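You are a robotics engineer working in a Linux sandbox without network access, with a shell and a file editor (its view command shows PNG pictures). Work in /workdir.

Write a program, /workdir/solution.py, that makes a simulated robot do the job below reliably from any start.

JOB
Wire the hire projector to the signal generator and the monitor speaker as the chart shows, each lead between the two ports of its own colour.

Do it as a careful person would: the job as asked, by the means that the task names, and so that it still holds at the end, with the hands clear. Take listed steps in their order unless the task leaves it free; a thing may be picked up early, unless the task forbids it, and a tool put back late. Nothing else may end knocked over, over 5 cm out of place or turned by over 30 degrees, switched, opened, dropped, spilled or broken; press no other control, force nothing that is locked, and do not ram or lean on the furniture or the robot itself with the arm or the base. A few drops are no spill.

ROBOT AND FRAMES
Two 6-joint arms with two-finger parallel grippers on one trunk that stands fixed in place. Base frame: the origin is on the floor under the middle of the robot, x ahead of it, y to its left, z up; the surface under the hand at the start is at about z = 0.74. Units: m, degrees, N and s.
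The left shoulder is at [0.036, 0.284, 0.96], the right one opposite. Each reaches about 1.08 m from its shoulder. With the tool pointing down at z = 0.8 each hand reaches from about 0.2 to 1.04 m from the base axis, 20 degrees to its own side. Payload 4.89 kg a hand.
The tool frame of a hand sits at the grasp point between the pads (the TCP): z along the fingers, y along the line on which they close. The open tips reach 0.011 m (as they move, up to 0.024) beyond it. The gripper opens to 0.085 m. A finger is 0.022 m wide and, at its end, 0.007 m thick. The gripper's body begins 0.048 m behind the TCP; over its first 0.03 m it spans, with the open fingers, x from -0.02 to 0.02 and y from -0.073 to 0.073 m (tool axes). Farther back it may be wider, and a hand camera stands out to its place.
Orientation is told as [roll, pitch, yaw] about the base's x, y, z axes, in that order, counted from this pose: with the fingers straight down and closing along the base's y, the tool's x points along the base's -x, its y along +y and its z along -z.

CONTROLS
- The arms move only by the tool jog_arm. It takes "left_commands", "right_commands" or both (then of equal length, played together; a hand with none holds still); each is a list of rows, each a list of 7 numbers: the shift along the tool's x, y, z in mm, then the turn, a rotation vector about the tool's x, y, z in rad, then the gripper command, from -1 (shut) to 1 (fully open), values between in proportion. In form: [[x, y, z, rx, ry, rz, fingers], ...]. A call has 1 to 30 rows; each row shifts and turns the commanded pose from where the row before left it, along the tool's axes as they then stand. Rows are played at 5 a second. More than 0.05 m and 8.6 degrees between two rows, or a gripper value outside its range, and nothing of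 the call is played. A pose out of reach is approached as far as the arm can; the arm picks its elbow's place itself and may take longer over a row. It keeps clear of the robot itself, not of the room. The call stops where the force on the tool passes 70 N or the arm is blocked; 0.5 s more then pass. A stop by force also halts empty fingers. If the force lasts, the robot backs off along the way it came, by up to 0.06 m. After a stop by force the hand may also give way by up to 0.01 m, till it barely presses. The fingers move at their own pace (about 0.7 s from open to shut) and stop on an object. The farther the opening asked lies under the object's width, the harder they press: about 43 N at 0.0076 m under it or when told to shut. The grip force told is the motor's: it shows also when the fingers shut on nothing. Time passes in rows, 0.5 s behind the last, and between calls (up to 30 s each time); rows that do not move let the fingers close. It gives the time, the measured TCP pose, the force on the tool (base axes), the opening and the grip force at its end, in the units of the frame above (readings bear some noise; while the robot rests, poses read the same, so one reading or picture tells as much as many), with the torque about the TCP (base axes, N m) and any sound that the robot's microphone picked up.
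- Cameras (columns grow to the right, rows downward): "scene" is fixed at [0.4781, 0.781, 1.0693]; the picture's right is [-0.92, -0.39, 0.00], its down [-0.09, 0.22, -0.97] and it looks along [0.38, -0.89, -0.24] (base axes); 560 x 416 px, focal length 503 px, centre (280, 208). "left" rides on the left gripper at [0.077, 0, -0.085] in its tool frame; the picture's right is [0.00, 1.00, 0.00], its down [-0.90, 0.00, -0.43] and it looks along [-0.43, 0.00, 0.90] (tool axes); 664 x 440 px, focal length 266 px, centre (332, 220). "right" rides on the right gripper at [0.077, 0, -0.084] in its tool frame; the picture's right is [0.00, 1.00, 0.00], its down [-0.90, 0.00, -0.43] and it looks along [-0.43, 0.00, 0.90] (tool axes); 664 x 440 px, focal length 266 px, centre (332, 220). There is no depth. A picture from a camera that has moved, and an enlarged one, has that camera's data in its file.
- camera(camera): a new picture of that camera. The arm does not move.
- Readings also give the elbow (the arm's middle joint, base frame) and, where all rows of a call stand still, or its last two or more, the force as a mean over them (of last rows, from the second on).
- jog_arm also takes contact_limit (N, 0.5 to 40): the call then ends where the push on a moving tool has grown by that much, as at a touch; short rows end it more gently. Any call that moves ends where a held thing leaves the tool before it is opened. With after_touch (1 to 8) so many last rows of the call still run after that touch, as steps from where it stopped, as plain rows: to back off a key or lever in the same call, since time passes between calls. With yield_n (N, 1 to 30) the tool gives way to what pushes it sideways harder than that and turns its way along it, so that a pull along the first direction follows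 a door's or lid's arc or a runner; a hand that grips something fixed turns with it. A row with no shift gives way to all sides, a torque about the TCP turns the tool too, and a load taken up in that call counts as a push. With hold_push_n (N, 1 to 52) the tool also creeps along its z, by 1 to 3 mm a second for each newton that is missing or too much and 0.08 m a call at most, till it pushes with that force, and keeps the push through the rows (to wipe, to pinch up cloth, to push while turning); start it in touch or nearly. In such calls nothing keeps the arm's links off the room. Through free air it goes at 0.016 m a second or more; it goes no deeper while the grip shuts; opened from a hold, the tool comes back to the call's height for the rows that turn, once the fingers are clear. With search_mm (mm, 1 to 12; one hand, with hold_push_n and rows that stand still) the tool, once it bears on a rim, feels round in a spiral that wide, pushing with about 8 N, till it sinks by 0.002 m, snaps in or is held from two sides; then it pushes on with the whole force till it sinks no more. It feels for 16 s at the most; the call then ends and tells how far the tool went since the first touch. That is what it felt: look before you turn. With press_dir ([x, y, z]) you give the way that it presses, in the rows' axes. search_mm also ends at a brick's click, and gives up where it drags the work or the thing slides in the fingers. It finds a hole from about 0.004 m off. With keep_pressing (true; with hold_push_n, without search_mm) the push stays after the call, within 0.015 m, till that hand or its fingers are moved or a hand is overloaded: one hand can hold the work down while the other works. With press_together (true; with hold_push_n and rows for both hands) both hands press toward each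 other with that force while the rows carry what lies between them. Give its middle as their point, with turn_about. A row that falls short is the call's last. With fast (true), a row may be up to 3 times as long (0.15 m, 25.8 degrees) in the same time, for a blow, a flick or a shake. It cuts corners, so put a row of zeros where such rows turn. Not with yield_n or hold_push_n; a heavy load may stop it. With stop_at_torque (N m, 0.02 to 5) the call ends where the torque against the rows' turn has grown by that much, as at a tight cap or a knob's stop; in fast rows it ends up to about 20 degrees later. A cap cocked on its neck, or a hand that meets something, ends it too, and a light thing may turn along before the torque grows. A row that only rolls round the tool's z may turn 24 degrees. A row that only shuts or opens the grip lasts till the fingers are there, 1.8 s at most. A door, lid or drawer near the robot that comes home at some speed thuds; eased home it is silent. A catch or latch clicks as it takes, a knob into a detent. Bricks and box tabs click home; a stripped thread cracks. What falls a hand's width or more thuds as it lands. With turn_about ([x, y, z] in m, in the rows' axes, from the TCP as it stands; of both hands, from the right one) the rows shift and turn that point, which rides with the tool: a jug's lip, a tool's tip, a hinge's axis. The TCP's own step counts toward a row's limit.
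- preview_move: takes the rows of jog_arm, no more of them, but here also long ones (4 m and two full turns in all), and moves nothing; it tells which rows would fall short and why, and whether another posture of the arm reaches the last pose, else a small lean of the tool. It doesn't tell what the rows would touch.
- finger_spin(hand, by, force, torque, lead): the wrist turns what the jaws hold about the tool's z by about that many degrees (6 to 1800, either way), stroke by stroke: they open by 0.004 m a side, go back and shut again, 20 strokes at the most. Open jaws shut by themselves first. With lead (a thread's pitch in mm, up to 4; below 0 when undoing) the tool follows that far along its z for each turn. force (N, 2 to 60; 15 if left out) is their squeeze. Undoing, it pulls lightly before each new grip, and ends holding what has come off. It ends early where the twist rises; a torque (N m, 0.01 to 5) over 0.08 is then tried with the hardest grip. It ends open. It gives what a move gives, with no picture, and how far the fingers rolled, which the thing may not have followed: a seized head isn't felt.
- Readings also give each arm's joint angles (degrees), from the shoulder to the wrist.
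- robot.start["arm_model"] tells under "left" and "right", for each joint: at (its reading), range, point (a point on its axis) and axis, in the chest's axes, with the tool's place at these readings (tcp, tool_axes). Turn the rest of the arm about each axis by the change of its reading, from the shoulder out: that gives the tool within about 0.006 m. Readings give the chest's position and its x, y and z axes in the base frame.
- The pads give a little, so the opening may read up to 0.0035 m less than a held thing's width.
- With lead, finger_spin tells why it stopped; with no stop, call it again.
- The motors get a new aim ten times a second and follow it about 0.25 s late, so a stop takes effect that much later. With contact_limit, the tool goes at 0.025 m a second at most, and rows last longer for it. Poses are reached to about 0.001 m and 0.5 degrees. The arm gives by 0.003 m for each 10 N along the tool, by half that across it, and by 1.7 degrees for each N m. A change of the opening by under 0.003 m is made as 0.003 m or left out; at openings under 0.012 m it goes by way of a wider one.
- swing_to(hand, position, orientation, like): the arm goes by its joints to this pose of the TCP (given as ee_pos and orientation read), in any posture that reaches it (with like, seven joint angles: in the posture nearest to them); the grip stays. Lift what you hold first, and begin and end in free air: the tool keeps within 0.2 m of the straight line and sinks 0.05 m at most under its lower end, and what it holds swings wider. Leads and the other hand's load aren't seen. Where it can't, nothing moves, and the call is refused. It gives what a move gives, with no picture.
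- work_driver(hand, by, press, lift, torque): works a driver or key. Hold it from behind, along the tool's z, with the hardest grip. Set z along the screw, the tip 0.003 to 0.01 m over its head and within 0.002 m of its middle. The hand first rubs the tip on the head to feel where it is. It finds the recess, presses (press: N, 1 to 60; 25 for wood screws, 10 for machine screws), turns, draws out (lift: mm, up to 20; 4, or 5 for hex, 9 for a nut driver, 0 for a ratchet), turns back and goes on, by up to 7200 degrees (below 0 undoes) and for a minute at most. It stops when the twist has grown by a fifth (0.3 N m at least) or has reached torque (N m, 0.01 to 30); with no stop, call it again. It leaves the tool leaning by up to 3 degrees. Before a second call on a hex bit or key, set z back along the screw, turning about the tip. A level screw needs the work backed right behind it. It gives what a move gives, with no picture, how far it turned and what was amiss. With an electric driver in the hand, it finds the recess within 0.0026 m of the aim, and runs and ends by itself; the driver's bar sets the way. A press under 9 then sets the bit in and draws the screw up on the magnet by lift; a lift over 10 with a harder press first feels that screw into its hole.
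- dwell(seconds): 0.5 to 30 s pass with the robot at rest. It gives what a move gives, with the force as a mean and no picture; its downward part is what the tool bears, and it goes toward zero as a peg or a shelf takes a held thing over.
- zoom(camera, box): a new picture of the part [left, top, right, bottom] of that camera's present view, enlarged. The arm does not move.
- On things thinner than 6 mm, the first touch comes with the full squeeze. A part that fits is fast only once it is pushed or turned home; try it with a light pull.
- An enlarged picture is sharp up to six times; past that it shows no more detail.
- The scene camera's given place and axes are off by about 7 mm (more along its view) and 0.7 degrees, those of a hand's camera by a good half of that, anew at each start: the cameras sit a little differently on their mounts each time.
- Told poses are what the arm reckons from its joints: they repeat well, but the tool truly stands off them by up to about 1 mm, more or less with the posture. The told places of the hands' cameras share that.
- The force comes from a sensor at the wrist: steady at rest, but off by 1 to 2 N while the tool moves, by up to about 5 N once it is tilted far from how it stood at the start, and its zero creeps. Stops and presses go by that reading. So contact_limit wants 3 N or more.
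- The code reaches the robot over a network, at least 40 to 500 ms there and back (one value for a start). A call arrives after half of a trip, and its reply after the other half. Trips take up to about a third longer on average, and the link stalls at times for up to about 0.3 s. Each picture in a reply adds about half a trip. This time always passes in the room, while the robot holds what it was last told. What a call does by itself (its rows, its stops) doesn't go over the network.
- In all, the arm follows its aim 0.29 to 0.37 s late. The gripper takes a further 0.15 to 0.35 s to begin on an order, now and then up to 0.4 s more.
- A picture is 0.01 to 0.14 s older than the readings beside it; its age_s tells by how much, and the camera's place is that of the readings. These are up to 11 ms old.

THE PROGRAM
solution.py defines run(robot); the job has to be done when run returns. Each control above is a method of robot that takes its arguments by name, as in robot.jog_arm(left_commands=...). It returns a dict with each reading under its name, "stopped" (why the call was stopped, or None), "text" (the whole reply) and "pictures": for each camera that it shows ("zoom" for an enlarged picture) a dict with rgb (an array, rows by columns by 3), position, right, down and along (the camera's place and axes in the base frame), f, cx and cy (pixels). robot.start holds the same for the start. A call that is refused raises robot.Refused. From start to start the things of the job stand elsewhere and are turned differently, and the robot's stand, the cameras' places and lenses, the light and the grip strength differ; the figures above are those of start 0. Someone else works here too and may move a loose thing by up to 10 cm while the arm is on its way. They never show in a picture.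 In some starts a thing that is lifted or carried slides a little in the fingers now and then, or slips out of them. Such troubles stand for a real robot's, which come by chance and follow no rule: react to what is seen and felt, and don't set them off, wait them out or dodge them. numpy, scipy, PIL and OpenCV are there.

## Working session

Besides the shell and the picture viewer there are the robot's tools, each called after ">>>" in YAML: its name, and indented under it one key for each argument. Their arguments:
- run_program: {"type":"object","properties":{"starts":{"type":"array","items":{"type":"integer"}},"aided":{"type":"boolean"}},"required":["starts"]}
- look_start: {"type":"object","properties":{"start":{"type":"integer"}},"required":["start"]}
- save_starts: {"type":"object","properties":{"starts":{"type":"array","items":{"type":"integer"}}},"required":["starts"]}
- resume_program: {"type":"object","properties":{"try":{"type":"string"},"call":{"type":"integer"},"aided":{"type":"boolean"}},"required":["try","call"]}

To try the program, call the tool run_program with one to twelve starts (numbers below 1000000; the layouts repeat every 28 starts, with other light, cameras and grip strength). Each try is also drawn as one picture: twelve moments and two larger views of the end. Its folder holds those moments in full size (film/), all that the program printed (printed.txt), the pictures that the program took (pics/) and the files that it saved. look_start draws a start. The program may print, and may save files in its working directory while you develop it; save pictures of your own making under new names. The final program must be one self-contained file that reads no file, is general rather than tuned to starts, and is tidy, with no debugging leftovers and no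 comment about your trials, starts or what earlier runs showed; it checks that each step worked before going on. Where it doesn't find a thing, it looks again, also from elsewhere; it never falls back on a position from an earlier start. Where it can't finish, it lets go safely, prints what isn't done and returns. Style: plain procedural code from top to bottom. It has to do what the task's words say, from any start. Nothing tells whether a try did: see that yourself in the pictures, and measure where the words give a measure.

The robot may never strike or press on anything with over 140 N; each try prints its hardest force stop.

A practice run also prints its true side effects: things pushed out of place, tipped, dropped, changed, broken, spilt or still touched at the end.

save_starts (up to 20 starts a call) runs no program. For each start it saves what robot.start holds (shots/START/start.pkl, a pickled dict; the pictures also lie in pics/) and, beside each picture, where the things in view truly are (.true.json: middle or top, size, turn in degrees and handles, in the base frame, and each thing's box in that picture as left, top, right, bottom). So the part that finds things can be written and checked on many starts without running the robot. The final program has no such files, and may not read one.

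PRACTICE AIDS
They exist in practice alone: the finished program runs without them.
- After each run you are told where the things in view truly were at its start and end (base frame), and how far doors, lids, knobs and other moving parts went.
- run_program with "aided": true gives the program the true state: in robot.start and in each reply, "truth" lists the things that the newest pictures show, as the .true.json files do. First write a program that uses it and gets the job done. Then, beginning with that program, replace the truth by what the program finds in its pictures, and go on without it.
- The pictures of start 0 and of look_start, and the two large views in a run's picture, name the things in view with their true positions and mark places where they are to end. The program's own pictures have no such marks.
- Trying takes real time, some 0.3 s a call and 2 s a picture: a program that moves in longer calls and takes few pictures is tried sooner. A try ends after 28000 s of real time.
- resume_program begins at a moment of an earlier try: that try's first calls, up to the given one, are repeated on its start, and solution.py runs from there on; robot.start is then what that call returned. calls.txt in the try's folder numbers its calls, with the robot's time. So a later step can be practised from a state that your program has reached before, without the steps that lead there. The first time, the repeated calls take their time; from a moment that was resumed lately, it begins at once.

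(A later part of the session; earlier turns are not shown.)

View /workdir/v/e1.png

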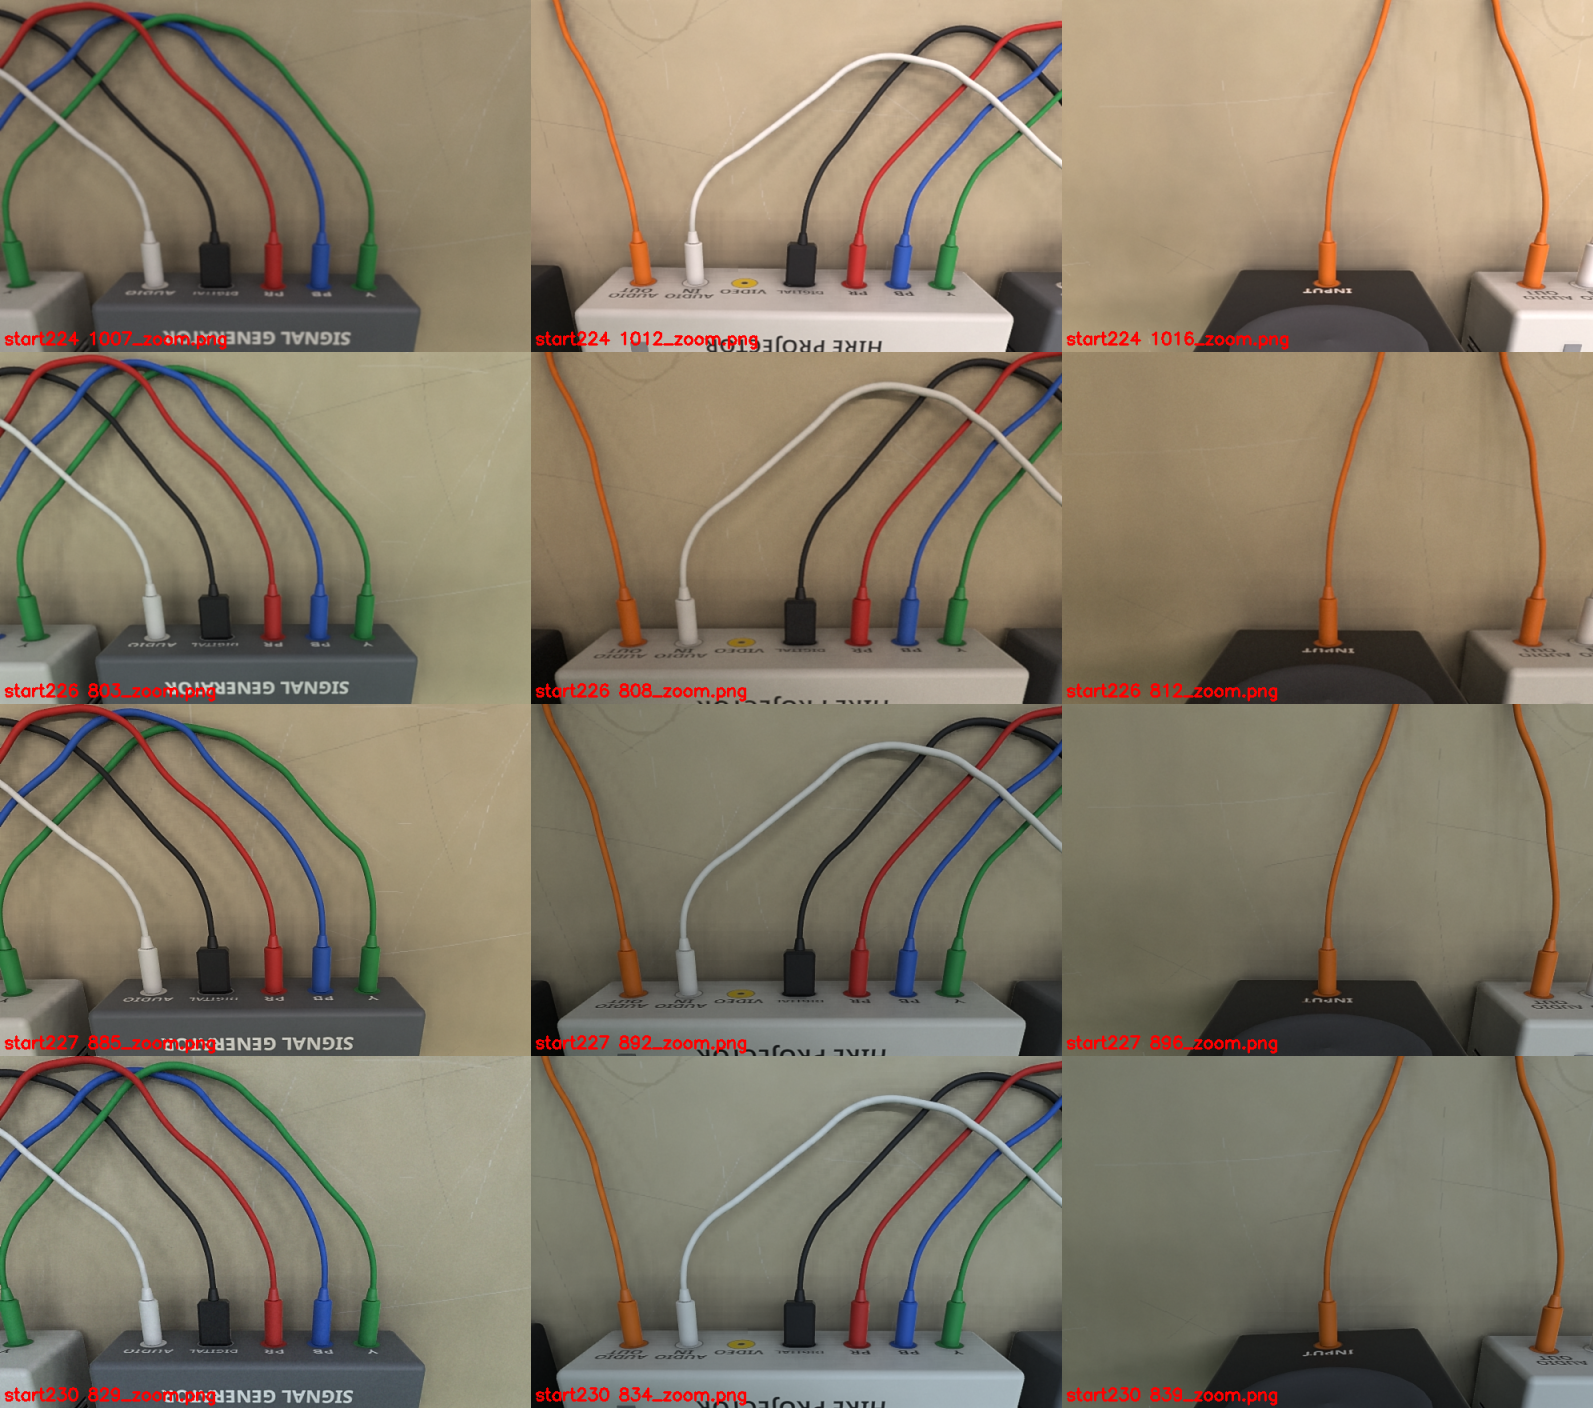

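View /workdir/v/e2.png

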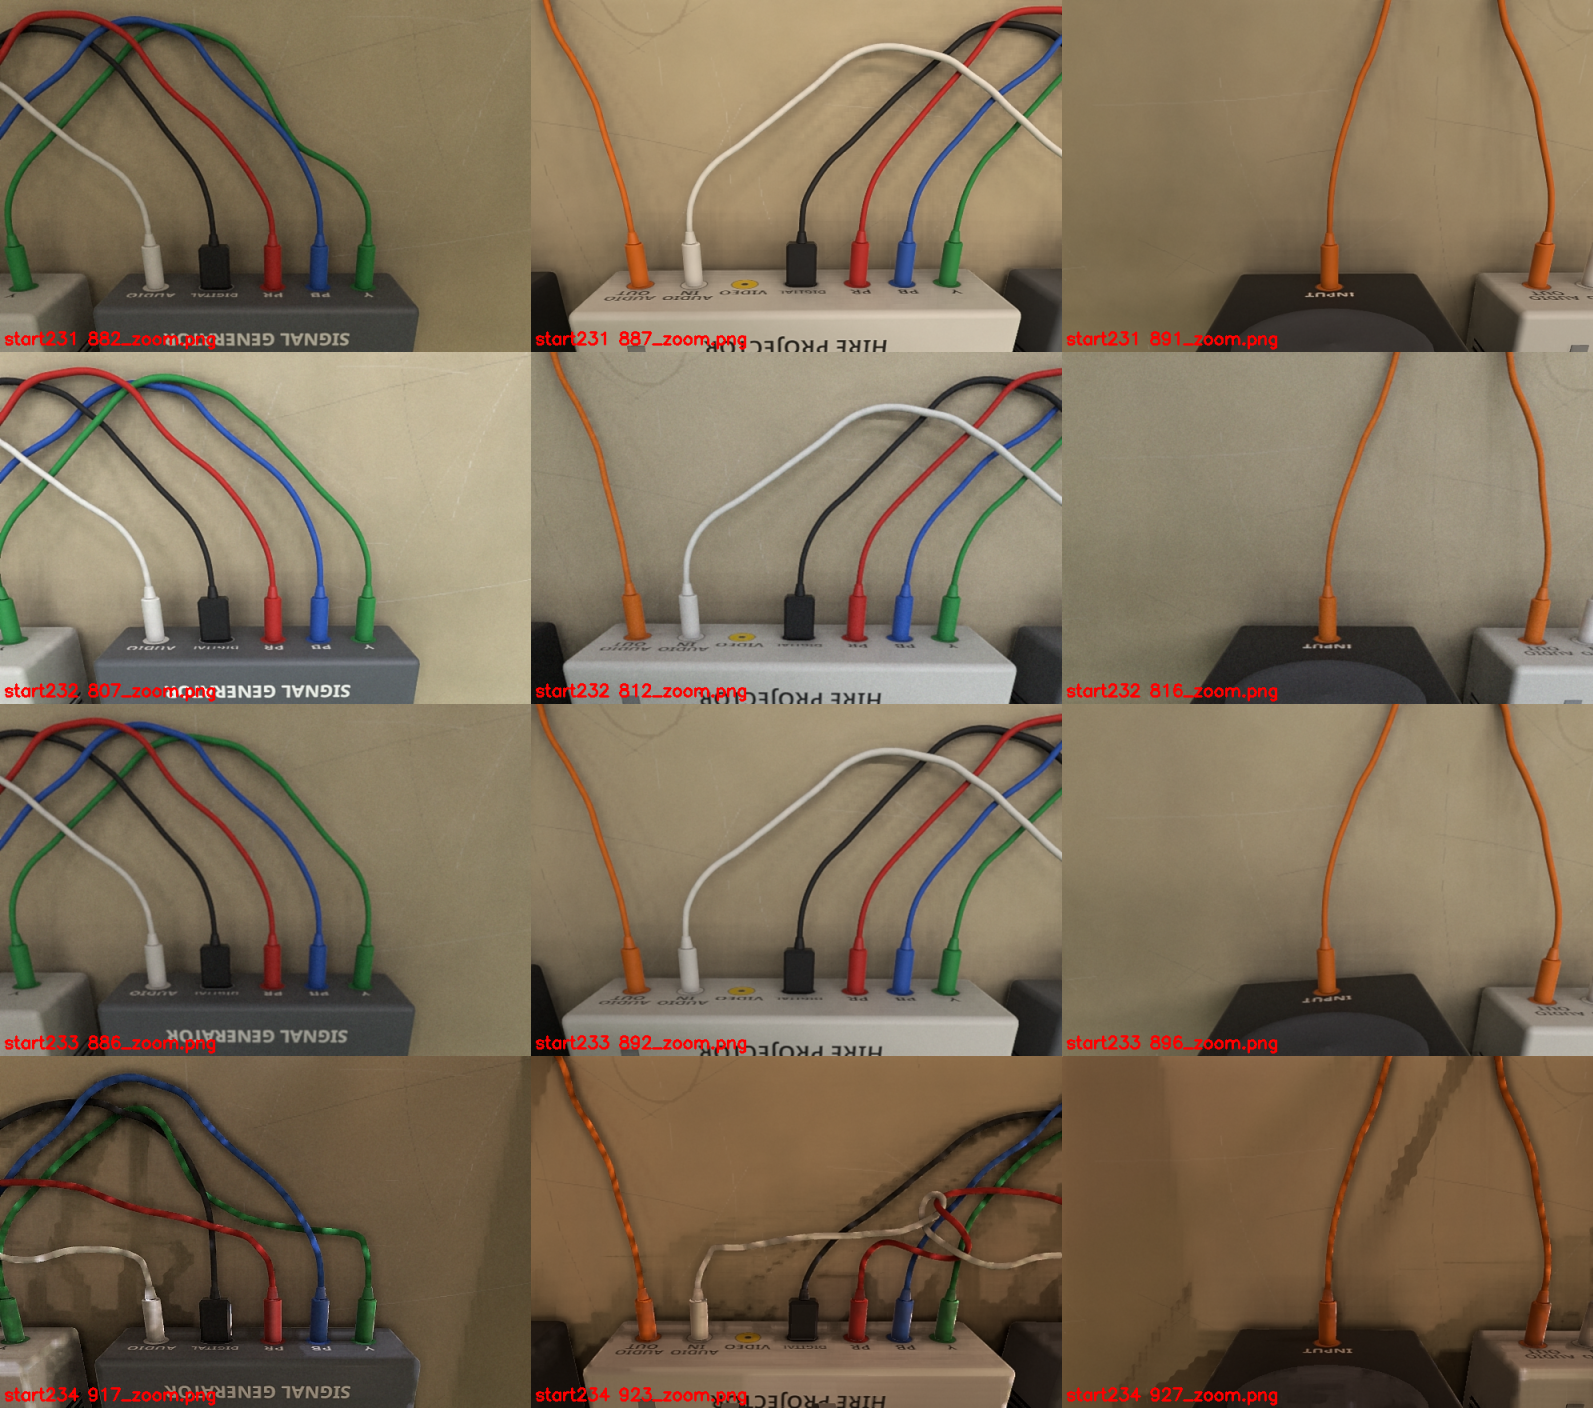

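View /workdir/v/e3.png

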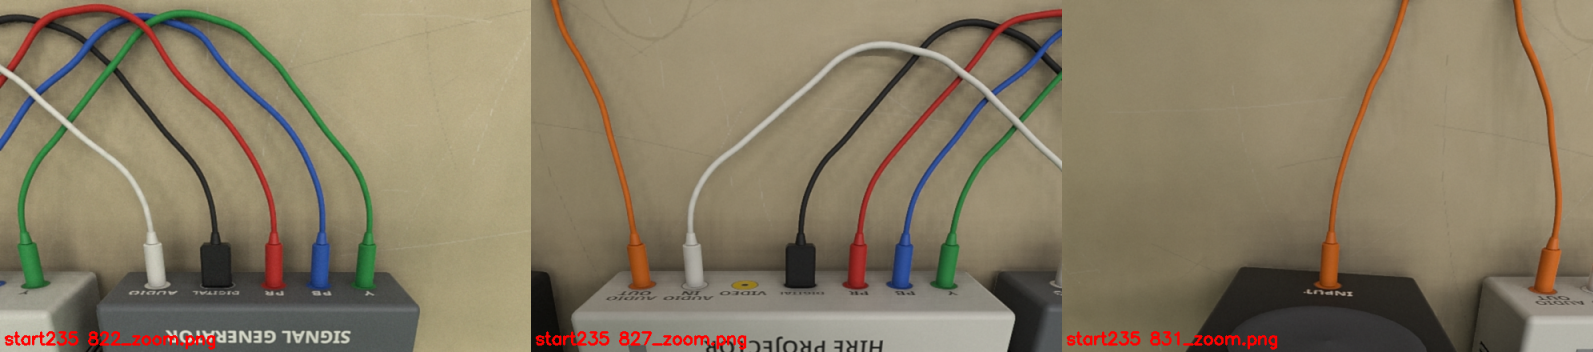

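```bash
cd /workdir && cat src/70_handle.py
```

```text
# ---------------------------------------------------------------- handling a lead

def check_held(hold):
    gap = reading(hold['hand'], 'finger_gap')
    if not hold['width'] - 0.0032 < gap < hold['width'] + 0.0032:
        raise Trouble('the fingers stand %.1f mm apart on the %s lead' % (1000 * gap, hold['colour']))


def plug_shift(robot, hold):
    """From close above, how far a plug lies off the place where it was seen."""
    hand, colour = hold['hand'], hold['colour']
    table = table_map(hand, look(robot, hand, np.r_[hold['plug'][:2], TABLE_Z], 2))
    shifts = product((-0.004, 0, 0.004), (-0.004, 0, 0.004), [0])
    score, plug = fit_plug(table, colour, [hold['plug'] + shift for shift in shifts])
    debug('   hover', float(score), seen_from(hold['plug'], plug) * 1000, float(np.degrees(plug[2] - hold['plug'][2])))
    if score < 0.4 or np.linalg.norm((plug - hold['plug']) / [0.008, 0.008, 0.3]) > 1:
        raise Trouble('the %s plug is no longer where it was seen' % colour)
    return (plug - hold['plug'])[:2]


def cable_shift(robot, hold):
    """From close above, how far a cable lies aside; one that stands off the table is seen amiss from afar."""
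    hand, colour = hold['hand'], hold['colour']
    table = table_map(hand, look(robot, hand, np.r_[hold['place'][:2], TABLE_Z], 2))
    across = span(-0.018, 0.018)
    shows = patch(table, blur(table['layers'][colour], 1.5), hold['place'], span(-0.005, 0.005), across).mean(0)
    best = np.argmax(shows - 15 * np.abs(across))
    debug('   cable', float(shows[best]), float(across[best] * 1000))
    return across[best] * heading(hold['place'][2] + np.pi / 2)[:2]


def take(robot, hold):
    """Grip a lead at the chosen place, with the fingertips just above the table."""
    hand, colour = hold['hand'], hold['colour']
    position, axes = grip_pose(hold['place'], hold['tilt'])
    position[2] += hold['raised']
    state[hand]['opening'] = hold['width'] + 0.011
    come_over(robot, hand, position + 0.07 * UP, axes)
    position[:2] += plug_shift(robot, hold) if hold['width'] > CABLE_WIDTH else cable_shift(robot, hold)
    move(robot, hand, position + 0.014 * UP, axes)
    move(robot, hand, position - (0.004 - hold['raised']) * UP, axes, step=0.002, contact_limit=3)
    debug('   touch', (pose(hand)[0] - position) * 1000)
    if pose(hand)[0][2] > position[2] + 0.0028:
        raise Trouble('the fingers came down on something beside the %s lead' % colour)
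    move(robot, hand, pose(hand)[0] + 0.0008 * UP)
    set_opening(robot, hand, 0)
    hold['height'] = pose(hand)[0][2]
    debug('   shut', float(reading(hand, 'finger_gap')) * 1000, float(reading(hand, 'gripper_force')), float(hold['height'] * 1000))
    check_held(hold)


def carry(robot, hold, path, limit):
    """Take a held lead along a path, slowly, and stop if it catches or the hand meets something."""
    stopped = travel(robot, hold['hand'], path, step=0.025, contact_limit=limit)
    if stopped:
        raise Trouble('carrying the %s lead ended early: %s' % (hold['colour'], stopped))
    check_held(hold)


def let_go(robot, hand):
    """Open the fingers and draw them away along their length. A springy cable would wedge in a narrow opening."""
    gap = float(reading(hand, 'finger_gap'))
    set_opening(robot, hand, min(gap + (0.008 if gap > CABLE_WIDTH else 0.022), OPEN))
    position, axes = pose(hand)
    move(robot, hand, position - 0.06 * axes[:, 2])


def way_out(hand, height):
    """The start of a path that lifts a held lead to a height and takes it back from the cases."""
    position, axes = pose(hand)
    clear = state['panels']['projector'][0] - 0.065 - 0.035 * abs(axes[0, 1])
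    return [(position + 0.02 * UP, axes), (np.r_[min(position[0], clear), position[1], height], axes)]


def lay_down(robot, hold, spot):
    """Draw a held lead out from under others, carry it to a spot and lay it there."""
    hand = hold['hand']
    position, axes = pose(hand)
    by_cable = hold['width'] == CABLE_WIDTH
    draw = (-1 if hold['backward'] else 1) * (by_cable and hold['behind'] < STIFF_LENGTH)
    if draw:
        position = position - draw * 0.05 * heading(hold['place'][2]) + 0.003 * UP
        carry(robot, hold, [(position, axes)], 5)
    place = laying_place(hold, spot)
    goal, goal_axes = grip_pose(place, hold['tilt'])
    goal[2] = hold['height'] + 0.001 - hold['raised'] / 2
    lift = 0.07 if is_enclosed(position) else 0.035
    path = [(goal + draw * 0.03 * heading(place[2]) + lift * UP, goal_axes), (goal + 0.008 * UP, goal_axes)]
    carry(robot, hold, way_out(hand, goal[2] + lift) + path, 5 if by_cable else 7)
    move(robot, hand, goal, step=0.002, contact_limit=3)
    let_go(robot, hand)


def give_up(robot, hand):
    """Lay down whatever the hand still holds, clear of the panels, and lift the hand."""
    position, axes = pose(hand)
    if state[hand]['opening'] == 0 and reading(hand, 'finger_gap') > 0.001 and position[2] > TABLE_Z + 0.035:
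        front = state['panels']['projector'][0]
        back = np.array([min(position[0], front - 0.06), position[1], position[2]])
        clear = np.array([front - 0.21, position[1], TABLE_Z + 0.095])
        path = [(back, axes), (np.r_[back[:2], clear[2]], axes), (clear, axes)]
        travel(robot, hand, path, step=0.02, contact_limit=8)
        move(robot, hand, np.r_[pose(hand)[0][:2], TABLE_Z + 0.027], step=0.004, contact_limit=3)
    if position[2] < TABLE_Z + 0.11:
        let_go(robot, hand)


# ---------------------------------------------------------------- plugging in

def seat_pose(device, colour, grip_height=TABLE_Z + 0.0265):
    """The tool's pose with the held plug home in its port."""
    middle, inward = port(device, colour)
    position = middle - inward * (PLUG_HALF_LENGTH + grip_back(TILT[device]))
    position[2] = grip_height + PORT_HEIGHT - PLUG_RADIUS + 0.0001
    return position, tool_axes(state['panels'][device][2], TILT[device])


def bring_to_port(robot, hold, device):
    """Carry a held plug before its port, sight the port between the fingers and line up with it."""
    hand, colour = hold['hand'], hold['colour']
    home, axes = seat_pose(device, colour, hold['height'])
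    middle, inward = port(device, colour)
    before = home - 0.04 * inward
    carry(robot, hold, way_out(hand, home[2] + 0.028) + [(before + 0.028 * UP, axes), (before, axes)], 8)
    for aside in (0.003, -0.003, 0):
        view = look(robot, hand, middle, 3)
        hole = find_hole(view, middle, inward, colour, 0.013)
        if hole is not None:
            break
        carry(robot, hold, [(before + aside * np.cross(UP, inward), axes)], 8)
    else:
        raise Trouble('the %s port of the %s does not show where it was' % (colour, device))
    shift = on_plane(view, project(view, hole), middle, UP) - middle
    debug('   hole', shift * 1000, 'aim', state[hand]['aim'] * 1000)
    state['panels'][device][:2] += shift[:2]
    home += shift + state[hand]['aim'] * np.cross(UP, inward)
    return home, axes


def is_caught(robot, hand, inward):
    """Whether the held plug's pin sits in a hole, so that it can't go sideways."""
    position = pose(hand)[0]
    caught = move(robot, hand, position + 0.005 * np.cross(UP, inward), step=0.001, contact_limit=4)
    debug('   probe', bool(caught), (pose(hand)[0] - position) * 1000)
    move(robot, hand, position)
    return bool(caught)


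def feel_for_hole(robot, hold, inward, idle, width):
    """Feel round on the panel with the pin; then take the load off and stand the tool as it was."""
    hand = hold['hand']
    position, axes = pose(hand)
    tip = (inward * (hold['behind'] + PLUG_HALF_LENGTH + PIN_LENGTH[hold['colour']]) - PIN_DROP * UP) @ axes
    play(robot, hand, [np.zeros(6)] * 2, hold_push_n=8, search_mm=width, press_dir=list(map(float, inward @ axes)))
    debug('   search', (pose(hand)[0] + pose(hand)[1] @ tip - position - axes @ tip) * 1000, reading(hand, 'force') - idle, reading(hand, 'orientation'), state['sounds'])
    nudge(robot, hand, GIVE * (reading(hand, 'force') - idle))
    position, now_axes = pose(hand)
    move(robot, hand, position + (now_axes - axes) @ tip, axes)


def push_home(robot, hand, inward, idle, limit):
    """Push in short steps, giving way to the sides and rocking a plug that sticks, until it has snapped home.

    Fingers that ride up have lost their hold on the plug, so that ends the push too. Give the last force.
    """
    across = np.cross(UP, inward)
    rocking = [0.0015 * step for side in (across, UP) for step in (side, 0 * side, -2 * side, 0 * side, side)]
    trace = []
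    origin = pose(hand)[0]
    for _ in range(16):
        load = reading(hand, 'force') - idle
        push, snapped = -load @ inward, 'snap' in state['sounds']
        trace.append('%.1f^%.1f:%.0f,%.0f,%.0f%s' % ((pose(hand)[0] - origin) @ inward * 1000, (pose(hand)[0] - origin)[2] * 1000, push, load[1], load[2], '*' * snapped))
        if push > limit or pose(hand)[0][2] > origin[2] + 0.00005 * limit:
            break
        step = 0.002 * inward + 0.7 * GIVE * (load + push * inward)
        if nudge(robot, hand, step, *(rocking if push > GRIP_PUSH + 3 and not snapped else [])) or snapped:
            break
    debug('   push', ' '.join(trace), reading(hand, 'force') - idle)
    nudge(robot, hand, 0.9 * GIVE * (reading(hand, 'force') - idle))
    return push


def insert(robot, hold, home, axes, inward):
    """Get a held plug's pin into the hole and push it as far as the grip allows; give the force without a load."""
    hand, colour = hold['hand'], hold['colour']
    for _ in range(2):
        move(robot, hand, home - (PIN_LENGTH[colour] + 0.006) * inward, axes)
    idle = reading(hand, 'force')
    move(robot, hand, home + 0.005 * inward, step=0.002, contact_limit=4)
    debug('   met', (pose(hand)[0] - home) * 1000, reading(hand, 'force') - idle)
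    for width in (0, 5, 9, 9):
        if width:
            feel_for_hole(robot, hold, inward, idle, width)
            check_held(hold)
        if is_caught(robot, hand, inward):
            push_home(robot, hand, inward, idle, GRIP_PUSH)
            if 'snap' in state['sounds']:
                return idle
            nudge(robot, hand, -0.002 * inward)
            if is_caught(robot, hand, inward):
                return idle
    raise Trouble('the %s plug does not find its hole' % colour)


def push_from_behind(robot, hold, home, axes, inward, idle):
    """Push a plug that sits in its port by its shoulders, harder than the grip could; tell whether it bore it all."""
    hand, across = hold['hand'], np.cross(UP, inward)
    state['stiff'].add(hold['colour'])
    behind = home - 0.0015 * UP - 0.044 * inward
    for _ in range(3):
        set_opening(robot, hand, hold['width'] + 0.008)
        behind += ((pose(hand)[0] - behind) @ across) * across
        for _ in range(2):
            move(robot, hand, behind, axes)
        set_opening(robot, hand, 0.006 + 0.18 * hold['width'])
        met = move(robot, hand, pose(hand)[0] + 0.042 * inward, step=0.002, contact_limit=5)
        debug('   behind', (pose(hand)[0] - home) * 1000, float(reading(hand, 'finger_gap')) * 1000)
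        if not met:
            raise Trouble('the %s plug was not felt in its port' % hold['colour'])
        push = push_home(robot, hand, inward, idle, SHOULDER_PUSH)
        nudge(robot, hand, -0.004 * inward)
        if 'snap' in state['sounds'] or push > SHOULDER_PUSH:
            break
    return push > SHOULDER_PUSH


def leave_port(robot, hand, device, home):
    """Let go of a plug in its port. A push that ended off its mark may have slid the case, so find that again."""
    off_its_mark = np.linalg.norm((pose(hand)[0] - home)[:2]) > 0.004
    let_go(robot, hand)
    if off_its_mark:
        follow_panel(robot, device)


def is_fast(robot, hold, home, axes, inward):
    """From behind a plug in its port, grip it again and try it with a pull, which draws it out if it isn't home."""
    hand = hold['hand']
    grip = home + ((pose(hand)[0] - home) @ inward + 0.026) * inward
    set_opening(robot, hand, hold['width'] + 0.008)
    move(robot, hand, grip, axes, step=0.004, contact_limit=8)
    set_opening(robot, hand, 0)
    check_held(hold)
    fast = move(robot, hand, grip - 0.014 * inward, step=0.002, contact_limit=10)
    debug('   pull', bool(fast), (grip - home) * 1000, (pose(hand)[0] - home) * 1000, reading(hand, 'force'))
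    if fast:
        move(robot, hand, grip)
    return bool(fast)


def plug_in(robot, hold, device):
    """Bring a held plug to its port and push it until it snaps home."""
    hand, colour = hold['hand'], hold['colour']
    home, axes = bring_to_port(robot, hold, device)
    inward = port(device, colour)[1]
    across = np.cross(UP, inward)
    state['sounds'].discard('snap')
    for _ in range(3):
        idle = insert(robot, hold, home, axes, inward)
        debug('   home', colour, device, hand, state['sounds'], (pose(hand)[0] - home) * 1000, reading(hand, 'orientation'))
        aside = (pose(hand)[0] - home) @ across
        state[hand]['aim'] += 0.6 * np.clip(aside, -0.0015, 0.0015)
        home = home + aside * across
        at_its_stop = 'snap' not in state['sounds'] and push_from_behind(robot, hold, home, axes, inward, idle)
        if 'snap' in state['sounds'] or (is_fast(robot, hold, home, axes, inward) and at_its_stop):
            state['seated'].add((device, colour))
            state['pressed'].add((device, colour))
            leave_port(robot, hand, device, home)
            return
    raise Trouble('the %s plug does not snap into the %s' % (colour, device))


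def press_again(robot, device, colour):
    """Push a seated plug home once more, since a tug on its cable can free it without a sound."""
    state['pressed'].add((device, colour))
    for _ in range(3):
        home, axes = seat_pose(device, colour)
        inward = port(device, colour)[1]
        hand = max(SIDE, key=lambda h: spare_reach(h, home, axes))
        state[hand]['opening'] = PLUG_WIDTH[colour] + 0.012
        come_over(robot, hand, home + 0.04 * UP - 0.012 * inward, axes)
        idle = reading(hand, 'force')
        if not move(robot, hand, home - 0.002 * inward, step=0.004, contact_limit=4):
            break
        debug('   DESCENT', device, colour, (pose(hand)[0] - home) * 1000)
        follow_panel(robot, device)
    else:
        raise Trouble('the fingers came down on something beside the %s plug in the %s' % (colour, device))
    hold = {'hand': hand, 'colour': colour, 'width': PLUG_WIDTH[colour]}
    set_opening(robot, hand, 0)
    debug('again', device, colour, hand, float(reading(hand, 'finger_gap')) * 1000, reading(hand, 'force') - idle)
    check_held(hold)
    state['sounds'].discard('snap')
    slipped = push_home(robot, hand, inward, idle, GRIP_PUSH) < GRIP_PUSH
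    if 'snap' not in state['sounds'] and (slipped or colour in state['stiff']):
        push_from_behind(robot, hold, home, axes, inward, idle)
    debug('   RESEATED' if 'snap' in state['sounds'] else '   was home', state['sounds'])
    leave_port(robot, hand, device, home)
```

```bash
cd /workdir && cat src/10_head.py && cat t_x.py && cat ed.py && cat build.sh
```

```text
"""Wire the projector to the signal generator and the speaker, each lead between the ports of its colour.

The hand cameras find the ports and are calibrated on them. Then each plug is found on the table,
gripped from above, carried to its port, pushed home and checked.
"""
import re
from itertools import product

import cv2
import numpy as np
from scipy.ndimage import map_coordinates
from scipy.optimize import least_squares, minimize
from scipy.spatial.transform import Rotation

# The equipment, in m. Ports are listed by their distance from the panel's first port, to the right.
PANELS = {
    'generator': {'green': 0.0, 'blue': 0.032, 'red': 0.064, 'black': 0.104, 'white': 0.147},
    'projector': {'green': 0.0, 'blue': 0.032, 'red': 0.064, 'black': 0.104, 'yellow': 0.144,
                  'white': 0.180, 'orange': 0.218},
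    'speaker': {'orange': 0.0},
}
# Each case: its left and right end along the panel, its depth and its height.
CASES = {'generator': (-0.028, 0.178, 0.16, 0.08), 'projector': (-0.029, 0.247, 0.16, 0.095),
         'speaker': (-0.07, 0.07, 0.16, 0.2)}
LEADS = {'black': ('generator', 'projector'), 'blue': ('generator', 'projector'),
         'green': ('generator', 'projector'), 'red': ('generator', 'projector'),
         'white': ('generator', 'projector'), 'orange': ('projector', 'speaker')}
HUES = {'green': (85, 175), 'blue': (200, 260), 'red': (-25, 11), 'orange': (11, 35), 'yellow': (35, 75)}
TABLE_COLOUR = np.array([1.107, 1.0, 0.8])  # red, green and blue in a picture without a cast
# How the leads' log(red / green) and log(blue / green) differ from those of the table top.
TINTS = {'green': (-0.92, -0.4), 'blue': (-0.52, 0.77), 'red': (1.04, 0.09), 'orange': (0.62, -0.55)}
PORT_HEIGHT = 0.042
CABLE_LENGTH = 0.37
PLUG_RADIUS = 0.006
PLUG_HALF_LENGTH = 0.015
PLUG_WIDTH = dict.fromkeys(LEADS, 0.012) | {'black': 0.021}
EDGE_WIDTH = 0.012  # of the flat black plug, which a twist in its cable can stand on edge
PIN_LENGTH = dict.fromkeys(LEADS, 0.012) | {'black': 0.009}

# The robot.
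TABLE_Z = 0.74
SIDE = {'left': 1, 'right': -1}
NEAR_DEVICES = {'left': ('generator', 'projector'), 'right': ('projector', 'speaker')}
ARM_LENGTH, WRIST_OFFSET, WRIST_LINK, WRIST_TO_TCP = 0.817, 0.134, 0.1, 0.242
OPEN = 0.085
MOST_ROWS = 30
GIVE = 0.0003  # m for each N on the tool
# The gripper and its camera as boxes in the tool's frame: the range in x, the half width in y, the range in z.
GRIPPER = [(-0.011, 0.011, 0.022, 0.0, 0.022), (-0.016, 0.016, 0.04, -0.02, 0.0), (-0.018, 0.018, 0.058, -0.04, -0.02),
           (-0.02, 0.02, 0.073, -0.08, -0.04), (-0.056, 0.1, 0.03, -0.12, -0.074), (-0.042, 0.042, 0.042, -0.2, -0.08)]

# The handling.
# The tilt of the fingers for each device; at the tall speaker the gripper has to lean farther back.
TILT = {'generator': np.radians(15), 'projector': np.radians(15), 'speaker': np.radians(24)}
GRIP_PUSH, SHOULDER_PUSH = 25, 46
SAFE_Z = TABLE_Z + 0.245  # at this height the fingers pass over all the cases
PIN_DROP = 0.02
CABLE_WIDTH = 0.004
EASY_SPAN = 0.27
STIFF_LENGTH = 0.08  # held farther from its plug than this, a cable only drags the plug along
CELL = 0.001
UP = np.array([0.0, 0.0, 1.0])
FINGERS_DOWN = np.diag([-1.0, 1.0, -1.0])

state = {}


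class Trouble(Exception):
    """A step did not work; the message says what was seen or felt."""


from t_one import *
import t_one
d = '040_start225'
raw0 = tools.load('runs/%s/pics/000_left.png' % d)
gain = colour_gain(corrected(raw0, np.zeros(6))); print(gain)
_load = tools.load
tools.load = lambda p: (lambda r: dict(r, rgb=r['rgb'] * gain))(_load(p))
panels = {'generator': np.array([0.884, 0.286, 0.0]), 'projector': np.array([0.884, 0.054, 0.0]), 'speaker': np.array([0.884, -0.3, 0])}
ims = []
for n in (101, 145):
    v, T = offline(path_of('%s:%d' % (d, n)), 'left', panels)
    front = corrected(tools.load(path_of('%s:%d' % (d, n - 1))), np.zeros(6))
    for colour in PANELS['generator']:
        middle, inward = port('generator', colour)
        body = on_plane(v, project(v, middle - 0.02 * inward), UP * (TABLE_Z + PLUG_RADIUS), UP); place = np.r_[body[:2], 0]
        f = lambda L: round(float(patch(T, L, place, span(-0.005, 0.005), span(-0.004, 0.004)).mean()), 2)
        print(n, colour, f(T['layers'][colour]), f(T['seen']), f(T['any']), find_hole(front, middle, inward, colour, 0.012), sample(v, v['rgb'], np.array([[middle - 0.02 * inward, middle - 0.15 * inward + [0, 0.15, -0.04]]])).round())
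    ims.append(cv2.resize(draw(T), (664, 440)))
cv2.imwrite('v/a.png', mont(ims, 2, 1))
def sub(f, a, b):
    s = open('src/' + f).read(); assert s.count(a) == 1, (f, a, s.count(a)); open('src/' + f, 'w').write(s.replace(a, b))
def func(f, name, text):
    """replace the top-level function called name"""
    s = open('src/' + f).read(); a = s.index('def %s(' % name)
    import re
    m = re.search(r'\n\n\n+(?=\S)|\n(?=# -----)', s[a:]); b = a + m.start() if m else len(s.rstrip('\n'))
    open('src/' + f, 'w').write(s[:a] + text.strip('\n') + s[b:])
cd /workdir; python mk.py $1; python -c "import solution"
```

```bash
cd /workdir && cat src/20_motion.py src/30_camera.py
```

```text
# ---------------------------------------------------------------- moving

def unit(v):
    return v / np.linalg.norm(v)


def heading(yaw):
    return np.array([np.cos(yaw), np.sin(yaw), 0.0])


def tool_axes(yaw, tilt, roll=0.0):
    """Tool axes with the fingers tilted from straight down toward the heading yaw (rad)."""
    return Rotation.from_euler('xyz', [roll, -tilt, yaw]).as_matrix() @ FINGERS_DOWN


def tool_angles(axes):
    roll, pitch, yaw = Rotation.from_matrix(axes @ FINGERS_DOWN).as_euler('xyz')
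    return np.array([yaw, -pitch, roll])


def pose(hand):
    roll, pitch, yaw = np.radians(state['reply'][hand + '_orientation'])
    return np.array(state['reply'][hand + '_ee_pos']), tool_axes(yaw, -pitch, roll)


def reading(hand, name):
    return np.array(state['reply'][hand + '_' + name])


def play(robot, hand, rows, **options):
    """Play rows of shifts and turns with the hand's present opening; tell why they stopped, if they did."""
    fingers = float(np.clip(2 * state[hand]['opening'] / OPEN - 1, -1, 1))
    rows = [[float(v) for v in row] + [fingers] for row in rows]
    state['reply'] = robot.jog_arm(**{hand + '_commands': rows}, **options)
    for heard in re.findall(r'heard:(.*)', state['reply']['text']):
        state['sounds'].update(re.findall(r'\w+', heard))
    return state['reply']['stopped']


def travel(robot, hand, path, step=0.045, **options):
    """Go in straight lines through a list of (position, axes); tell why that ended early, if it did."""
    poses = [pose(hand)]
    for goal, goal_axes in path:
        start, end = np.r_[poses[-1][0], tool_angles(poses[-1][1])], np.r_[goal, tool_angles(goal_axes)]
        count = int(max(np.linalg.norm((end - start)[:3]) / step, np.linalg.norm((end - start)[3:]) / 0.14)) + 1
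        poses += [(between[:3], tool_axes(*between[3:])) for between in np.linspace(start, end, count + 1)[1:]]
    for first in range(0, len(poses) - 1, MOST_ROWS):
        part = poses[first:first + MOST_ROWS + 1]
        rows = [np.r_[(there - here) @ axes * 1000, Rotation.from_matrix(axes.T @ turned).as_rotvec()]
                for (here, axes), (there, turned) in zip(part, part[1:])]
        stopped = play(robot, hand, rows, **options)
        if stopped:
            return stopped
        if np.linalg.norm(pose(hand)[0] - part[-1][0]) > 0.008 or np.linalg.norm(pose(hand)[1] - part[-1][1]) > 0.1:
            debug('SHORT', pose(hand)[0] - part[-1][0], state['reply']['text'])
            return 'the arm fell short of its aim'
    return None


def move(robot, hand, position, axes=None, **options):
    return travel(robot, hand, [(position, pose(hand)[1] if axes is None else axes)], **options)


def nudge(robot, hand, *shifts):
    """Shift the hand's aim by small steps from where it lies now, whatever load the arm bears."""
    return play(robot, hand, [np.r_[shift @ pose(hand)[1] * 1000, 0, 0, 0] for shift in shifts])


def set_opening(robot, hand, opening):
    state[hand]['opening'] = opening
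    play(robot, hand, [np.zeros(6)])


def shoulder(hand):
    return np.add(state['reply']['chest position'], state['arm_model'][hand]['point'][0])


def spare_reach(hand, position, axes):
    """How much farther the arm could stretch with its tool at this pose."""
    wrist = position - axes[:, 2] * WRIST_TO_TCP - shoulder(hand)
    pan = np.arctan2(wrist[1], wrist[0]) + SIDE[hand] * np.arcsin(min(WRIST_OFFSET / np.hypot(*wrist[:2]), 1))
    joint = wrist - WRIST_LINK * unit(np.cross(axes[:, 2], np.cross(UP, heading(pan))))
    return ARM_LENGTH - np.hypot(joint @ heading(pan), joint[2])


def nearer_hand(spot):
    return 'left' if spot[1] > 0 else 'right'


def overhead(hand, position, axes):
    """The point at a safe height over a position, drawn toward the shoulder as far as the arm's reach asks."""
    point = np.r_[position[:2], max(position[2], SAFE_Z)]
    while spare_reach(hand, point, axes) < 0.01:
        point[:2] += 0.005 * unit(shoulder(hand)[:2] - point[:2])
    return point


def go(robot, hand, position, axes):
    """Take the empty hand up, over the cases and down to a pose."""
    now, now_axes = pose(hand)
    if np.linalg.norm(position - now) > 0.002:
        path = [(overhead(hand, now, now_axes), now_axes), (overhead(hand, position, axes), axes), (position, axes)]
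        stopped = travel(robot, hand, path)
        if stopped:
            raise Trouble('the %s hand was stopped on its way: %s' % (hand, stopped))


def park(robot, hand):
    go(robot, hand, np.array([0.55, SIDE[hand] * 0.5, TABLE_Z + 0.3]), tool_axes(0, 0))


def come_over(robot, hand, position, axes):
    """Park the other hand, then bring this one to a pose."""
    park(robot, 'left' if hand == 'right' else 'right')
    go(robot, hand, position, axes)


# ---------------------------------------------------------------- cameras

def corrected(raw, error):
    """A picture with the camera's mounting error (shift and turn, in its own axes) taken out."""
    axes = np.array([raw['right'], raw['down'], raw['along']])
    return {'rgb': raw['rgb'], 'f': raw['f'], 'centre': np.array([raw['cx'], raw['cy']]), 'raw': raw,
            'position': raw['position'] + axes.T @ error[:3],
            'axes': Rotation.from_rotvec(error[3:]).as_matrix() @ axes}


def project(view, points):
    local = (points - view['position']) @ view['axes'].T
    return view['centre'] + view['f'] * local[..., :2] / np.maximum(local[..., 2:], 0.01)


def on_plane(view, pixels, point, normal):
    """Where the lines of sight through these pixels meet a plane."""
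    rays = ((pixels - view['centre']) / view['f']) @ view['axes'][:2] + view['axes'][2]
    return view['position'] + rays * ((point - view['position']) @ normal / (rays @ normal))[..., None]


def in_picture(view, points, margin=0):
    pixels = project(view, points)
    return np.all((pixels > margin) & (pixels < np.array(view['rgb'].shape[1::-1]) - margin), axis=-1)


def sample(view, image, points):
    """The values of an image of this view at a two-dimensional array of points."""
    pixels = (project(view, points) - 0.5).astype(np.float32)
    return cv2.remap(image, pixels[..., 0], pixels[..., 1], cv2.INTER_LINEAR, borderMode=cv2.BORDER_REPLICATE)


def camera_at(hand, position, axes):
    """The hand's camera as it would stand with the tool at this pose."""
    lens = state[hand]['lens']
    right, down, along = lens['axes'] @ axes.T
    raw = dict(lens['raw'], position=position + axes @ lens['position'], right=right, down=down, along=along)
    return corrected(raw, state[hand]['error'])


def facing(hand, target, axes, distance):
    """The tool position from which the camera has the target in the middle of its picture."""
    view = camera_at(hand, np.zeros(3), axes)
    return target - view['axes'][2] * distance - view['position']


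def look(robot, hand, target=None, times=1):
    """Take a picture with the hand's camera, enlarged around a point if one is given."""
    if target is None:
        raw = robot.camera(camera=hand)['pictures'][hand]
    else:
        view = camera_at(hand, *pose(hand))
        half = view['centre'] / times
        middle = np.clip(project(view, target), half, 2 * view['centre'] - half)
        box = [int(round(v)) for v in np.r_[middle - half, middle + half]]
        raw = robot.zoom(camera=hand, box=box)['pictures']['zoom']
    return corrected(dict(raw, rgb=raw['rgb'] * state[hand]['gain']), state[hand]['error'])


def colour_gain(view):
    """The factors that take the cast out of a camera's pictures, from a view of the table top."""
    spots = product(np.linspace(0.72, 0.82, 20), view['position'][1] + np.linspace(-0.15, 0.15, 40), [TABLE_Z])
    top = np.median(sample(view, view['rgb'], np.array([list(spots)]))[0], axis=0) + 1
    return np.clip(TABLE_COLOUR * top[1] / top, 0.7, 1.4).astype(np.float32)


def blur(image, sigma):
    return cv2.GaussianBlur(image.astype(np.float32), (0, 0), sigma)


def ramp(value, low, high):
    return np.clip((value - low) / (high - low), 0, 1)


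def hue_offset(hue, colour):
    """How many degrees a hue lies outside the colour's range; below zero inside it."""
    low, high = HUES[colour]
    return np.abs((hue - (low + high) / 2 + 180) % 360 - 180) - (high - low) / 2


def colour_shares(view, colour):
    """For each pixel its saturation, and how strongly it shows a colour as a share of the most nearby."""
    hue, saturation, value = cv2.split(cv2.cvtColor(blur(view['rgb'], 0.6) / 255, cv2.COLOR_RGB2HSV))
    strength = (hue_offset(hue, colour) < 0) * saturation * value
    return saturation, strength / np.maximum(cv2.dilate(strength, np.ones((9, 9))), 0.06)
```

```bash
cd /workdir && cat src/50_plugs.py
```

```text
# ---------------------------------------------------------------- finding the plugs

def solids():
    """The cases and the seated plugs as boxes: origin, axes (inward, right, up), low corner, high corner."""
    boxes = []
    for device, panel in state['panels'].items():
        left, right, depth, height = CASES[device]
        origin, inward = panel_point(panel, 0, TABLE_Z), heading(panel[2])
        axes = np.array([inward, np.cross(inward, UP), UP])
        boxes.append((origin, axes, (-0.003, left - 0.003, 0), (depth, right + 0.003, height + 0.003)))
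        for colour in PANELS[device]:
            if (device, colour) in state['seated']:
                half = PLUG_WIDTH[colour] / 2 + 0.002
                boxes.append((port(device, colour)[0], axes, (-0.042, -half, -0.008), (0, half, 0.008)))
    return boxes


def table_map(hand, view):
    """The picture redrawn on the table top, with a layer for each lead that tells where it shows."""
    level = UP * (TABLE_Z + PLUG_RADIUS)
    size = np.array(view['rgb'].shape[1::-1])
    outline = on_plane(view, size * np.array([[0, 0], [1, 0], [1, 1], [0, 1]]), level, UP)[:, :2]
    origin = np.maximum(outline.min(0), view['position'][:2] - [0.2, 0.4])
    end = np.minimum(outline.max(0), view['position'][:2] + [0.33, 0.4])
    x, y = np.meshgrid(*[np.arange(a, b, CELL) for a, b in zip(origin, end)], indexing='ij')
    points = np.stack([x, y, np.full(x.shape, level[2])], axis=-1)
    hidden = np.zeros(view['rgb'].shape[:2], np.uint8)
    boxes = [base + np.array(list(product(*zip(low, high)))) @ axes for base, axes, low, high in solids()]
    for corners in boxes + finger_corners(hand):
        cv2.fillConvexPoly(hidden, cv2.convexHull(project(view, corners).astype(np.int32)), 1)
    framed = in_picture(view, points, 1)
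    seen = framed & (sample(view, hidden, points) == 0)

    light = np.log(sample(view, blur(view['rgb'], 0.4 * CELL * view['f'] / 0.28), points) + 8)
    tone = np.stack([light.mean(2), light[..., 0] - light[..., 1], light[..., 2] - light[..., 1]], axis=-1)
    usual = np.median(tone[seen], axis=0)
    bare = (seen & (np.linalg.norm((tone - usual) / [0.6, 0.08, 0.08], axis=-1) < 1))[..., None]
    tone -= (blur(tone * bare, 18) + 0.01 * usual) / (blur(bare, 18)[..., None] + 0.01)
    brightness, tint = tone[..., 0], tone[..., 1:]
    strength = np.linalg.norm(tint, axis=-1) + 1e-6
    layers = {}
    for colour, full in TINTS.items():
        share = tint @ full / np.dot(full, full)
        layers[colour] = ramp(share, 0.3, 0.6) * ramp(tint @ unit(np.array(full)) / strength, 0.85, 0.93)
    coolness = tint[..., 1] - 0.5 * tint[..., 0] + 0.03 * np.minimum(brightness, 0)
    grey = (1 - ramp(strength, 0.3, 0.4)) * ramp(coolness, 0.05, 0.12)
    layers['white'] = grey * ramp(brightness, -0.4, -0.2)
    wider_than_white_plugs = cv2.getStructuringElement(cv2.MORPH_ELLIPSE, (17, 17))
    glare = cv2.morphologyEx(np.uint8(layers['white'] * seen > 0.4), cv2.MORPH_OPEN, wider_than_white_plugs)
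    layers['black'] = np.where(glare, grey, grey - layers['white'])
    not_table = np.pad(np.uint8((blur(grey, 2) > 0.1) | ~framed), 45, constant_values=1)
    seen &= cv2.morphologyEx(not_table, cv2.MORPH_OPEN, np.ones((45, 45)))[45:-45, 45:-45] == 0
    layers = {colour: (layer * seen).astype(np.float32) for colour, layer in layers.items()}
    return {'view': view, 'origin': origin, 'framed': framed.astype(np.float32), 'seen': seen.astype(np.float32),
            'layers': layers, 'any': np.minimum(sum(layers.values()), 1)}


def finger_corners(hand):
    """A box around the fingers, which hide what lies behind them."""
    position, axes = pose(hand)
    half = float(reading(hand, 'finger_gap')) / 2
    boxes = []
    for side in (-1, 1):
        tip = [(x, side * (half + y), 0.023 - 0.25 * half) for x in (-0.013, 0.013) for y in (-0.001, 0.009)]
        root = [(x, side * y, -0.05) for x in (-0.02, 0.02) for y in (0, 0.075)]
        boxes.append(position + np.array(tip + root) @ axes.T)
    return boxes


def patch(table, layer, place, along, across, outside=0.0):
    """A layer's values on a grid laid out from a place (x, y, yaw), ahead of it and to its left."""
    a, b = np.meshgrid(along, across, indexing='ij')
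    x = place[0] + a * np.cos(place[2]) - b * np.sin(place[2]) - table['origin'][0]
    y = place[1] + a * np.sin(place[2]) + b * np.cos(place[2]) - table['origin'][1]
    return map_coordinates(layer, [x / CELL, y / CELL], order=1, cval=outside)


def seen_from(place, point):
    """How far a point lies ahead of a place and to its left."""
    dx, dy = point[:2] - place[:2]
    return np.array([dx * np.cos(place[2]) + dy * np.sin(place[2]), dy * np.cos(place[2]) - dx * np.sin(place[2])])


def ahead(place, distance):
    return place + distance * heading(place[2])


def span(low, high):
    return np.arange(low, high + 0.0005, 0.001)


def outline_fit(table, colour, place, half):
    """How well a plug's outline fits at a place, up to 1: body, pin and cable, and none of its colour around."""
    front = PLUG_HALF_LENGTH
    along, across = span(-0.0345, 0.0345), span(-half - 0.0045, half + 0.0045)
    own, anything = [patch(table, layer, place, along, across) for layer in (table['layers'][colour], table['any'])]
    a, b = np.meshgrid(along, np.abs(across), indexing='ij')
    body = (np.abs(a) < front) & (b < half)
    sides = (np.abs(a) < front) & (b > half)
    shoulders = (np.abs(np.abs(a) - front - 0.003) < 0.003) & (b < half) & (b > np.where(a < 0, 0.004, half - 0.003))
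    tail, beyond = (b < 0.002) & (a < -front), (b < 0.002) & (a > front + PIN_LENGTH[colour] + 0.001)
    filled = 0.55 * own + 0.45 * anything
    return (filled[body].mean() - 0.7 * own[sides].mean() - 0.5 * own[shoulders].mean()
            + 0.3 * (filled[tail].mean() - own[beyond].mean() - 1))


def plug_fit(table, colour, place):
    widths = [PLUG_WIDTH[colour]] + [EDGE_WIDTH] * (colour == 'black')
    return max(outline_fit(table, colour, place, width / 2) for width in widths)


def fit_plug(table, colour, trials):
    """Refine the best of some trial places; give the fit and the place (x, y, yaw of the body)."""
    place = max(trials, key=lambda trial: plug_fit(table, colour, trial))
    simplex = place + np.vstack([np.zeros(3), np.diag([0.002, 0.002, 0.12])])
    fit = minimize(lambda trial: -plug_fit(table, colour, trial), place, method='Nelder-Mead',
                   options={'initial_simplex': simplex, 'xatol': 0.001, 'fatol': 0.001})
    return -fit.fun, fit.x


def find_plugs(table, colour):
    """The loose plugs of one colour, the best first, each as its fit and its place."""
    thick = blur(table['layers'][colour], 0.35 * PLUG_WIDTH[colour] / CELL)
    found = []
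    for _ in range(10):
        i, j = np.unravel_index(thick.argmax(), thick.shape)
        if thick[i, j] < 0.45:
            break
        cv2.circle(thick, (int(j), int(i)), 14, 0, -1)
        middle = table['origin'] + CELL * np.array([i, j])
        score, place = fit_plug(table, colour, [ahead(np.r_[middle, yaw], shift) for shift in (-0.007, 0, 0.007)
                                                for yaw in np.radians(np.arange(-180, 180, 15))])
        if all(patch(table, table[layer], place, span(-0.035, front), span(-0.01, 0.01)).mean() > 0.93
               for layer, front in (('framed', 0.027), ('seen', 0.008))):
            found.append((score, place))
    plugs = []
    for score, place in sorted(found, key=lambda pair: -pair[0]):
        apart = [np.abs(seen_from(other, place)) > [0.035, 0.8 * PLUG_WIDTH[colour]] for _, other in plugs]
        if score > 0.45 and all(np.any(gaps) for gaps in apart):
            plugs.append((score, place))
    return plugs


def look_down(robot, hand, spot, times=2, aside=0.0):
    """Map the table around a spot from above it, or from some way to its left."""
    axes = tool_axes(0, 0)
    come_over(robot, hand, overhead(hand, [np.clip(spot[0] + 0.02, 0.6, 0.9), spot[1] + aside, TABLE_Z], axes), axes)
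    return table_map(hand, look(robot, hand, np.array([spot[0] - 0.03, spot[1], TABLE_Z]), times))
```

```bash
cd /workdir && grep -l RESEATED runs/*/printed.txt | tail -20; grep -h -B4 RESEATED runs/*/printed.txt | cut -c1-220 | tail -70
```

```text
runs/033_start203/printed.txt
[619 p2]    push 0.0^0.0:1,-3,0 0.1^0.1:8,-3,1 0.3^0.1:14,-1,2 0.9^0.3:18,-1,1 1.2^0.6:22,-2,2 3.0^1.5:25,-1,2 [-25.3  -1.4   1.8]
[620 p2]    was home set()
[630 p2] again projector black right 21.1 [ 0.7 -1.9 -0.4]
[634 p2]    push 0.0^0.0:-1,-2,-0 0.1^0.1:5,-3,1 0.2^0.2:10,-3,2 0.5^0.3:16,-1,2 3.7^0.2:15,-1,4* [-19.4  -0.4   2.7]
[635 p2]    RESEATED {'snap'}
```

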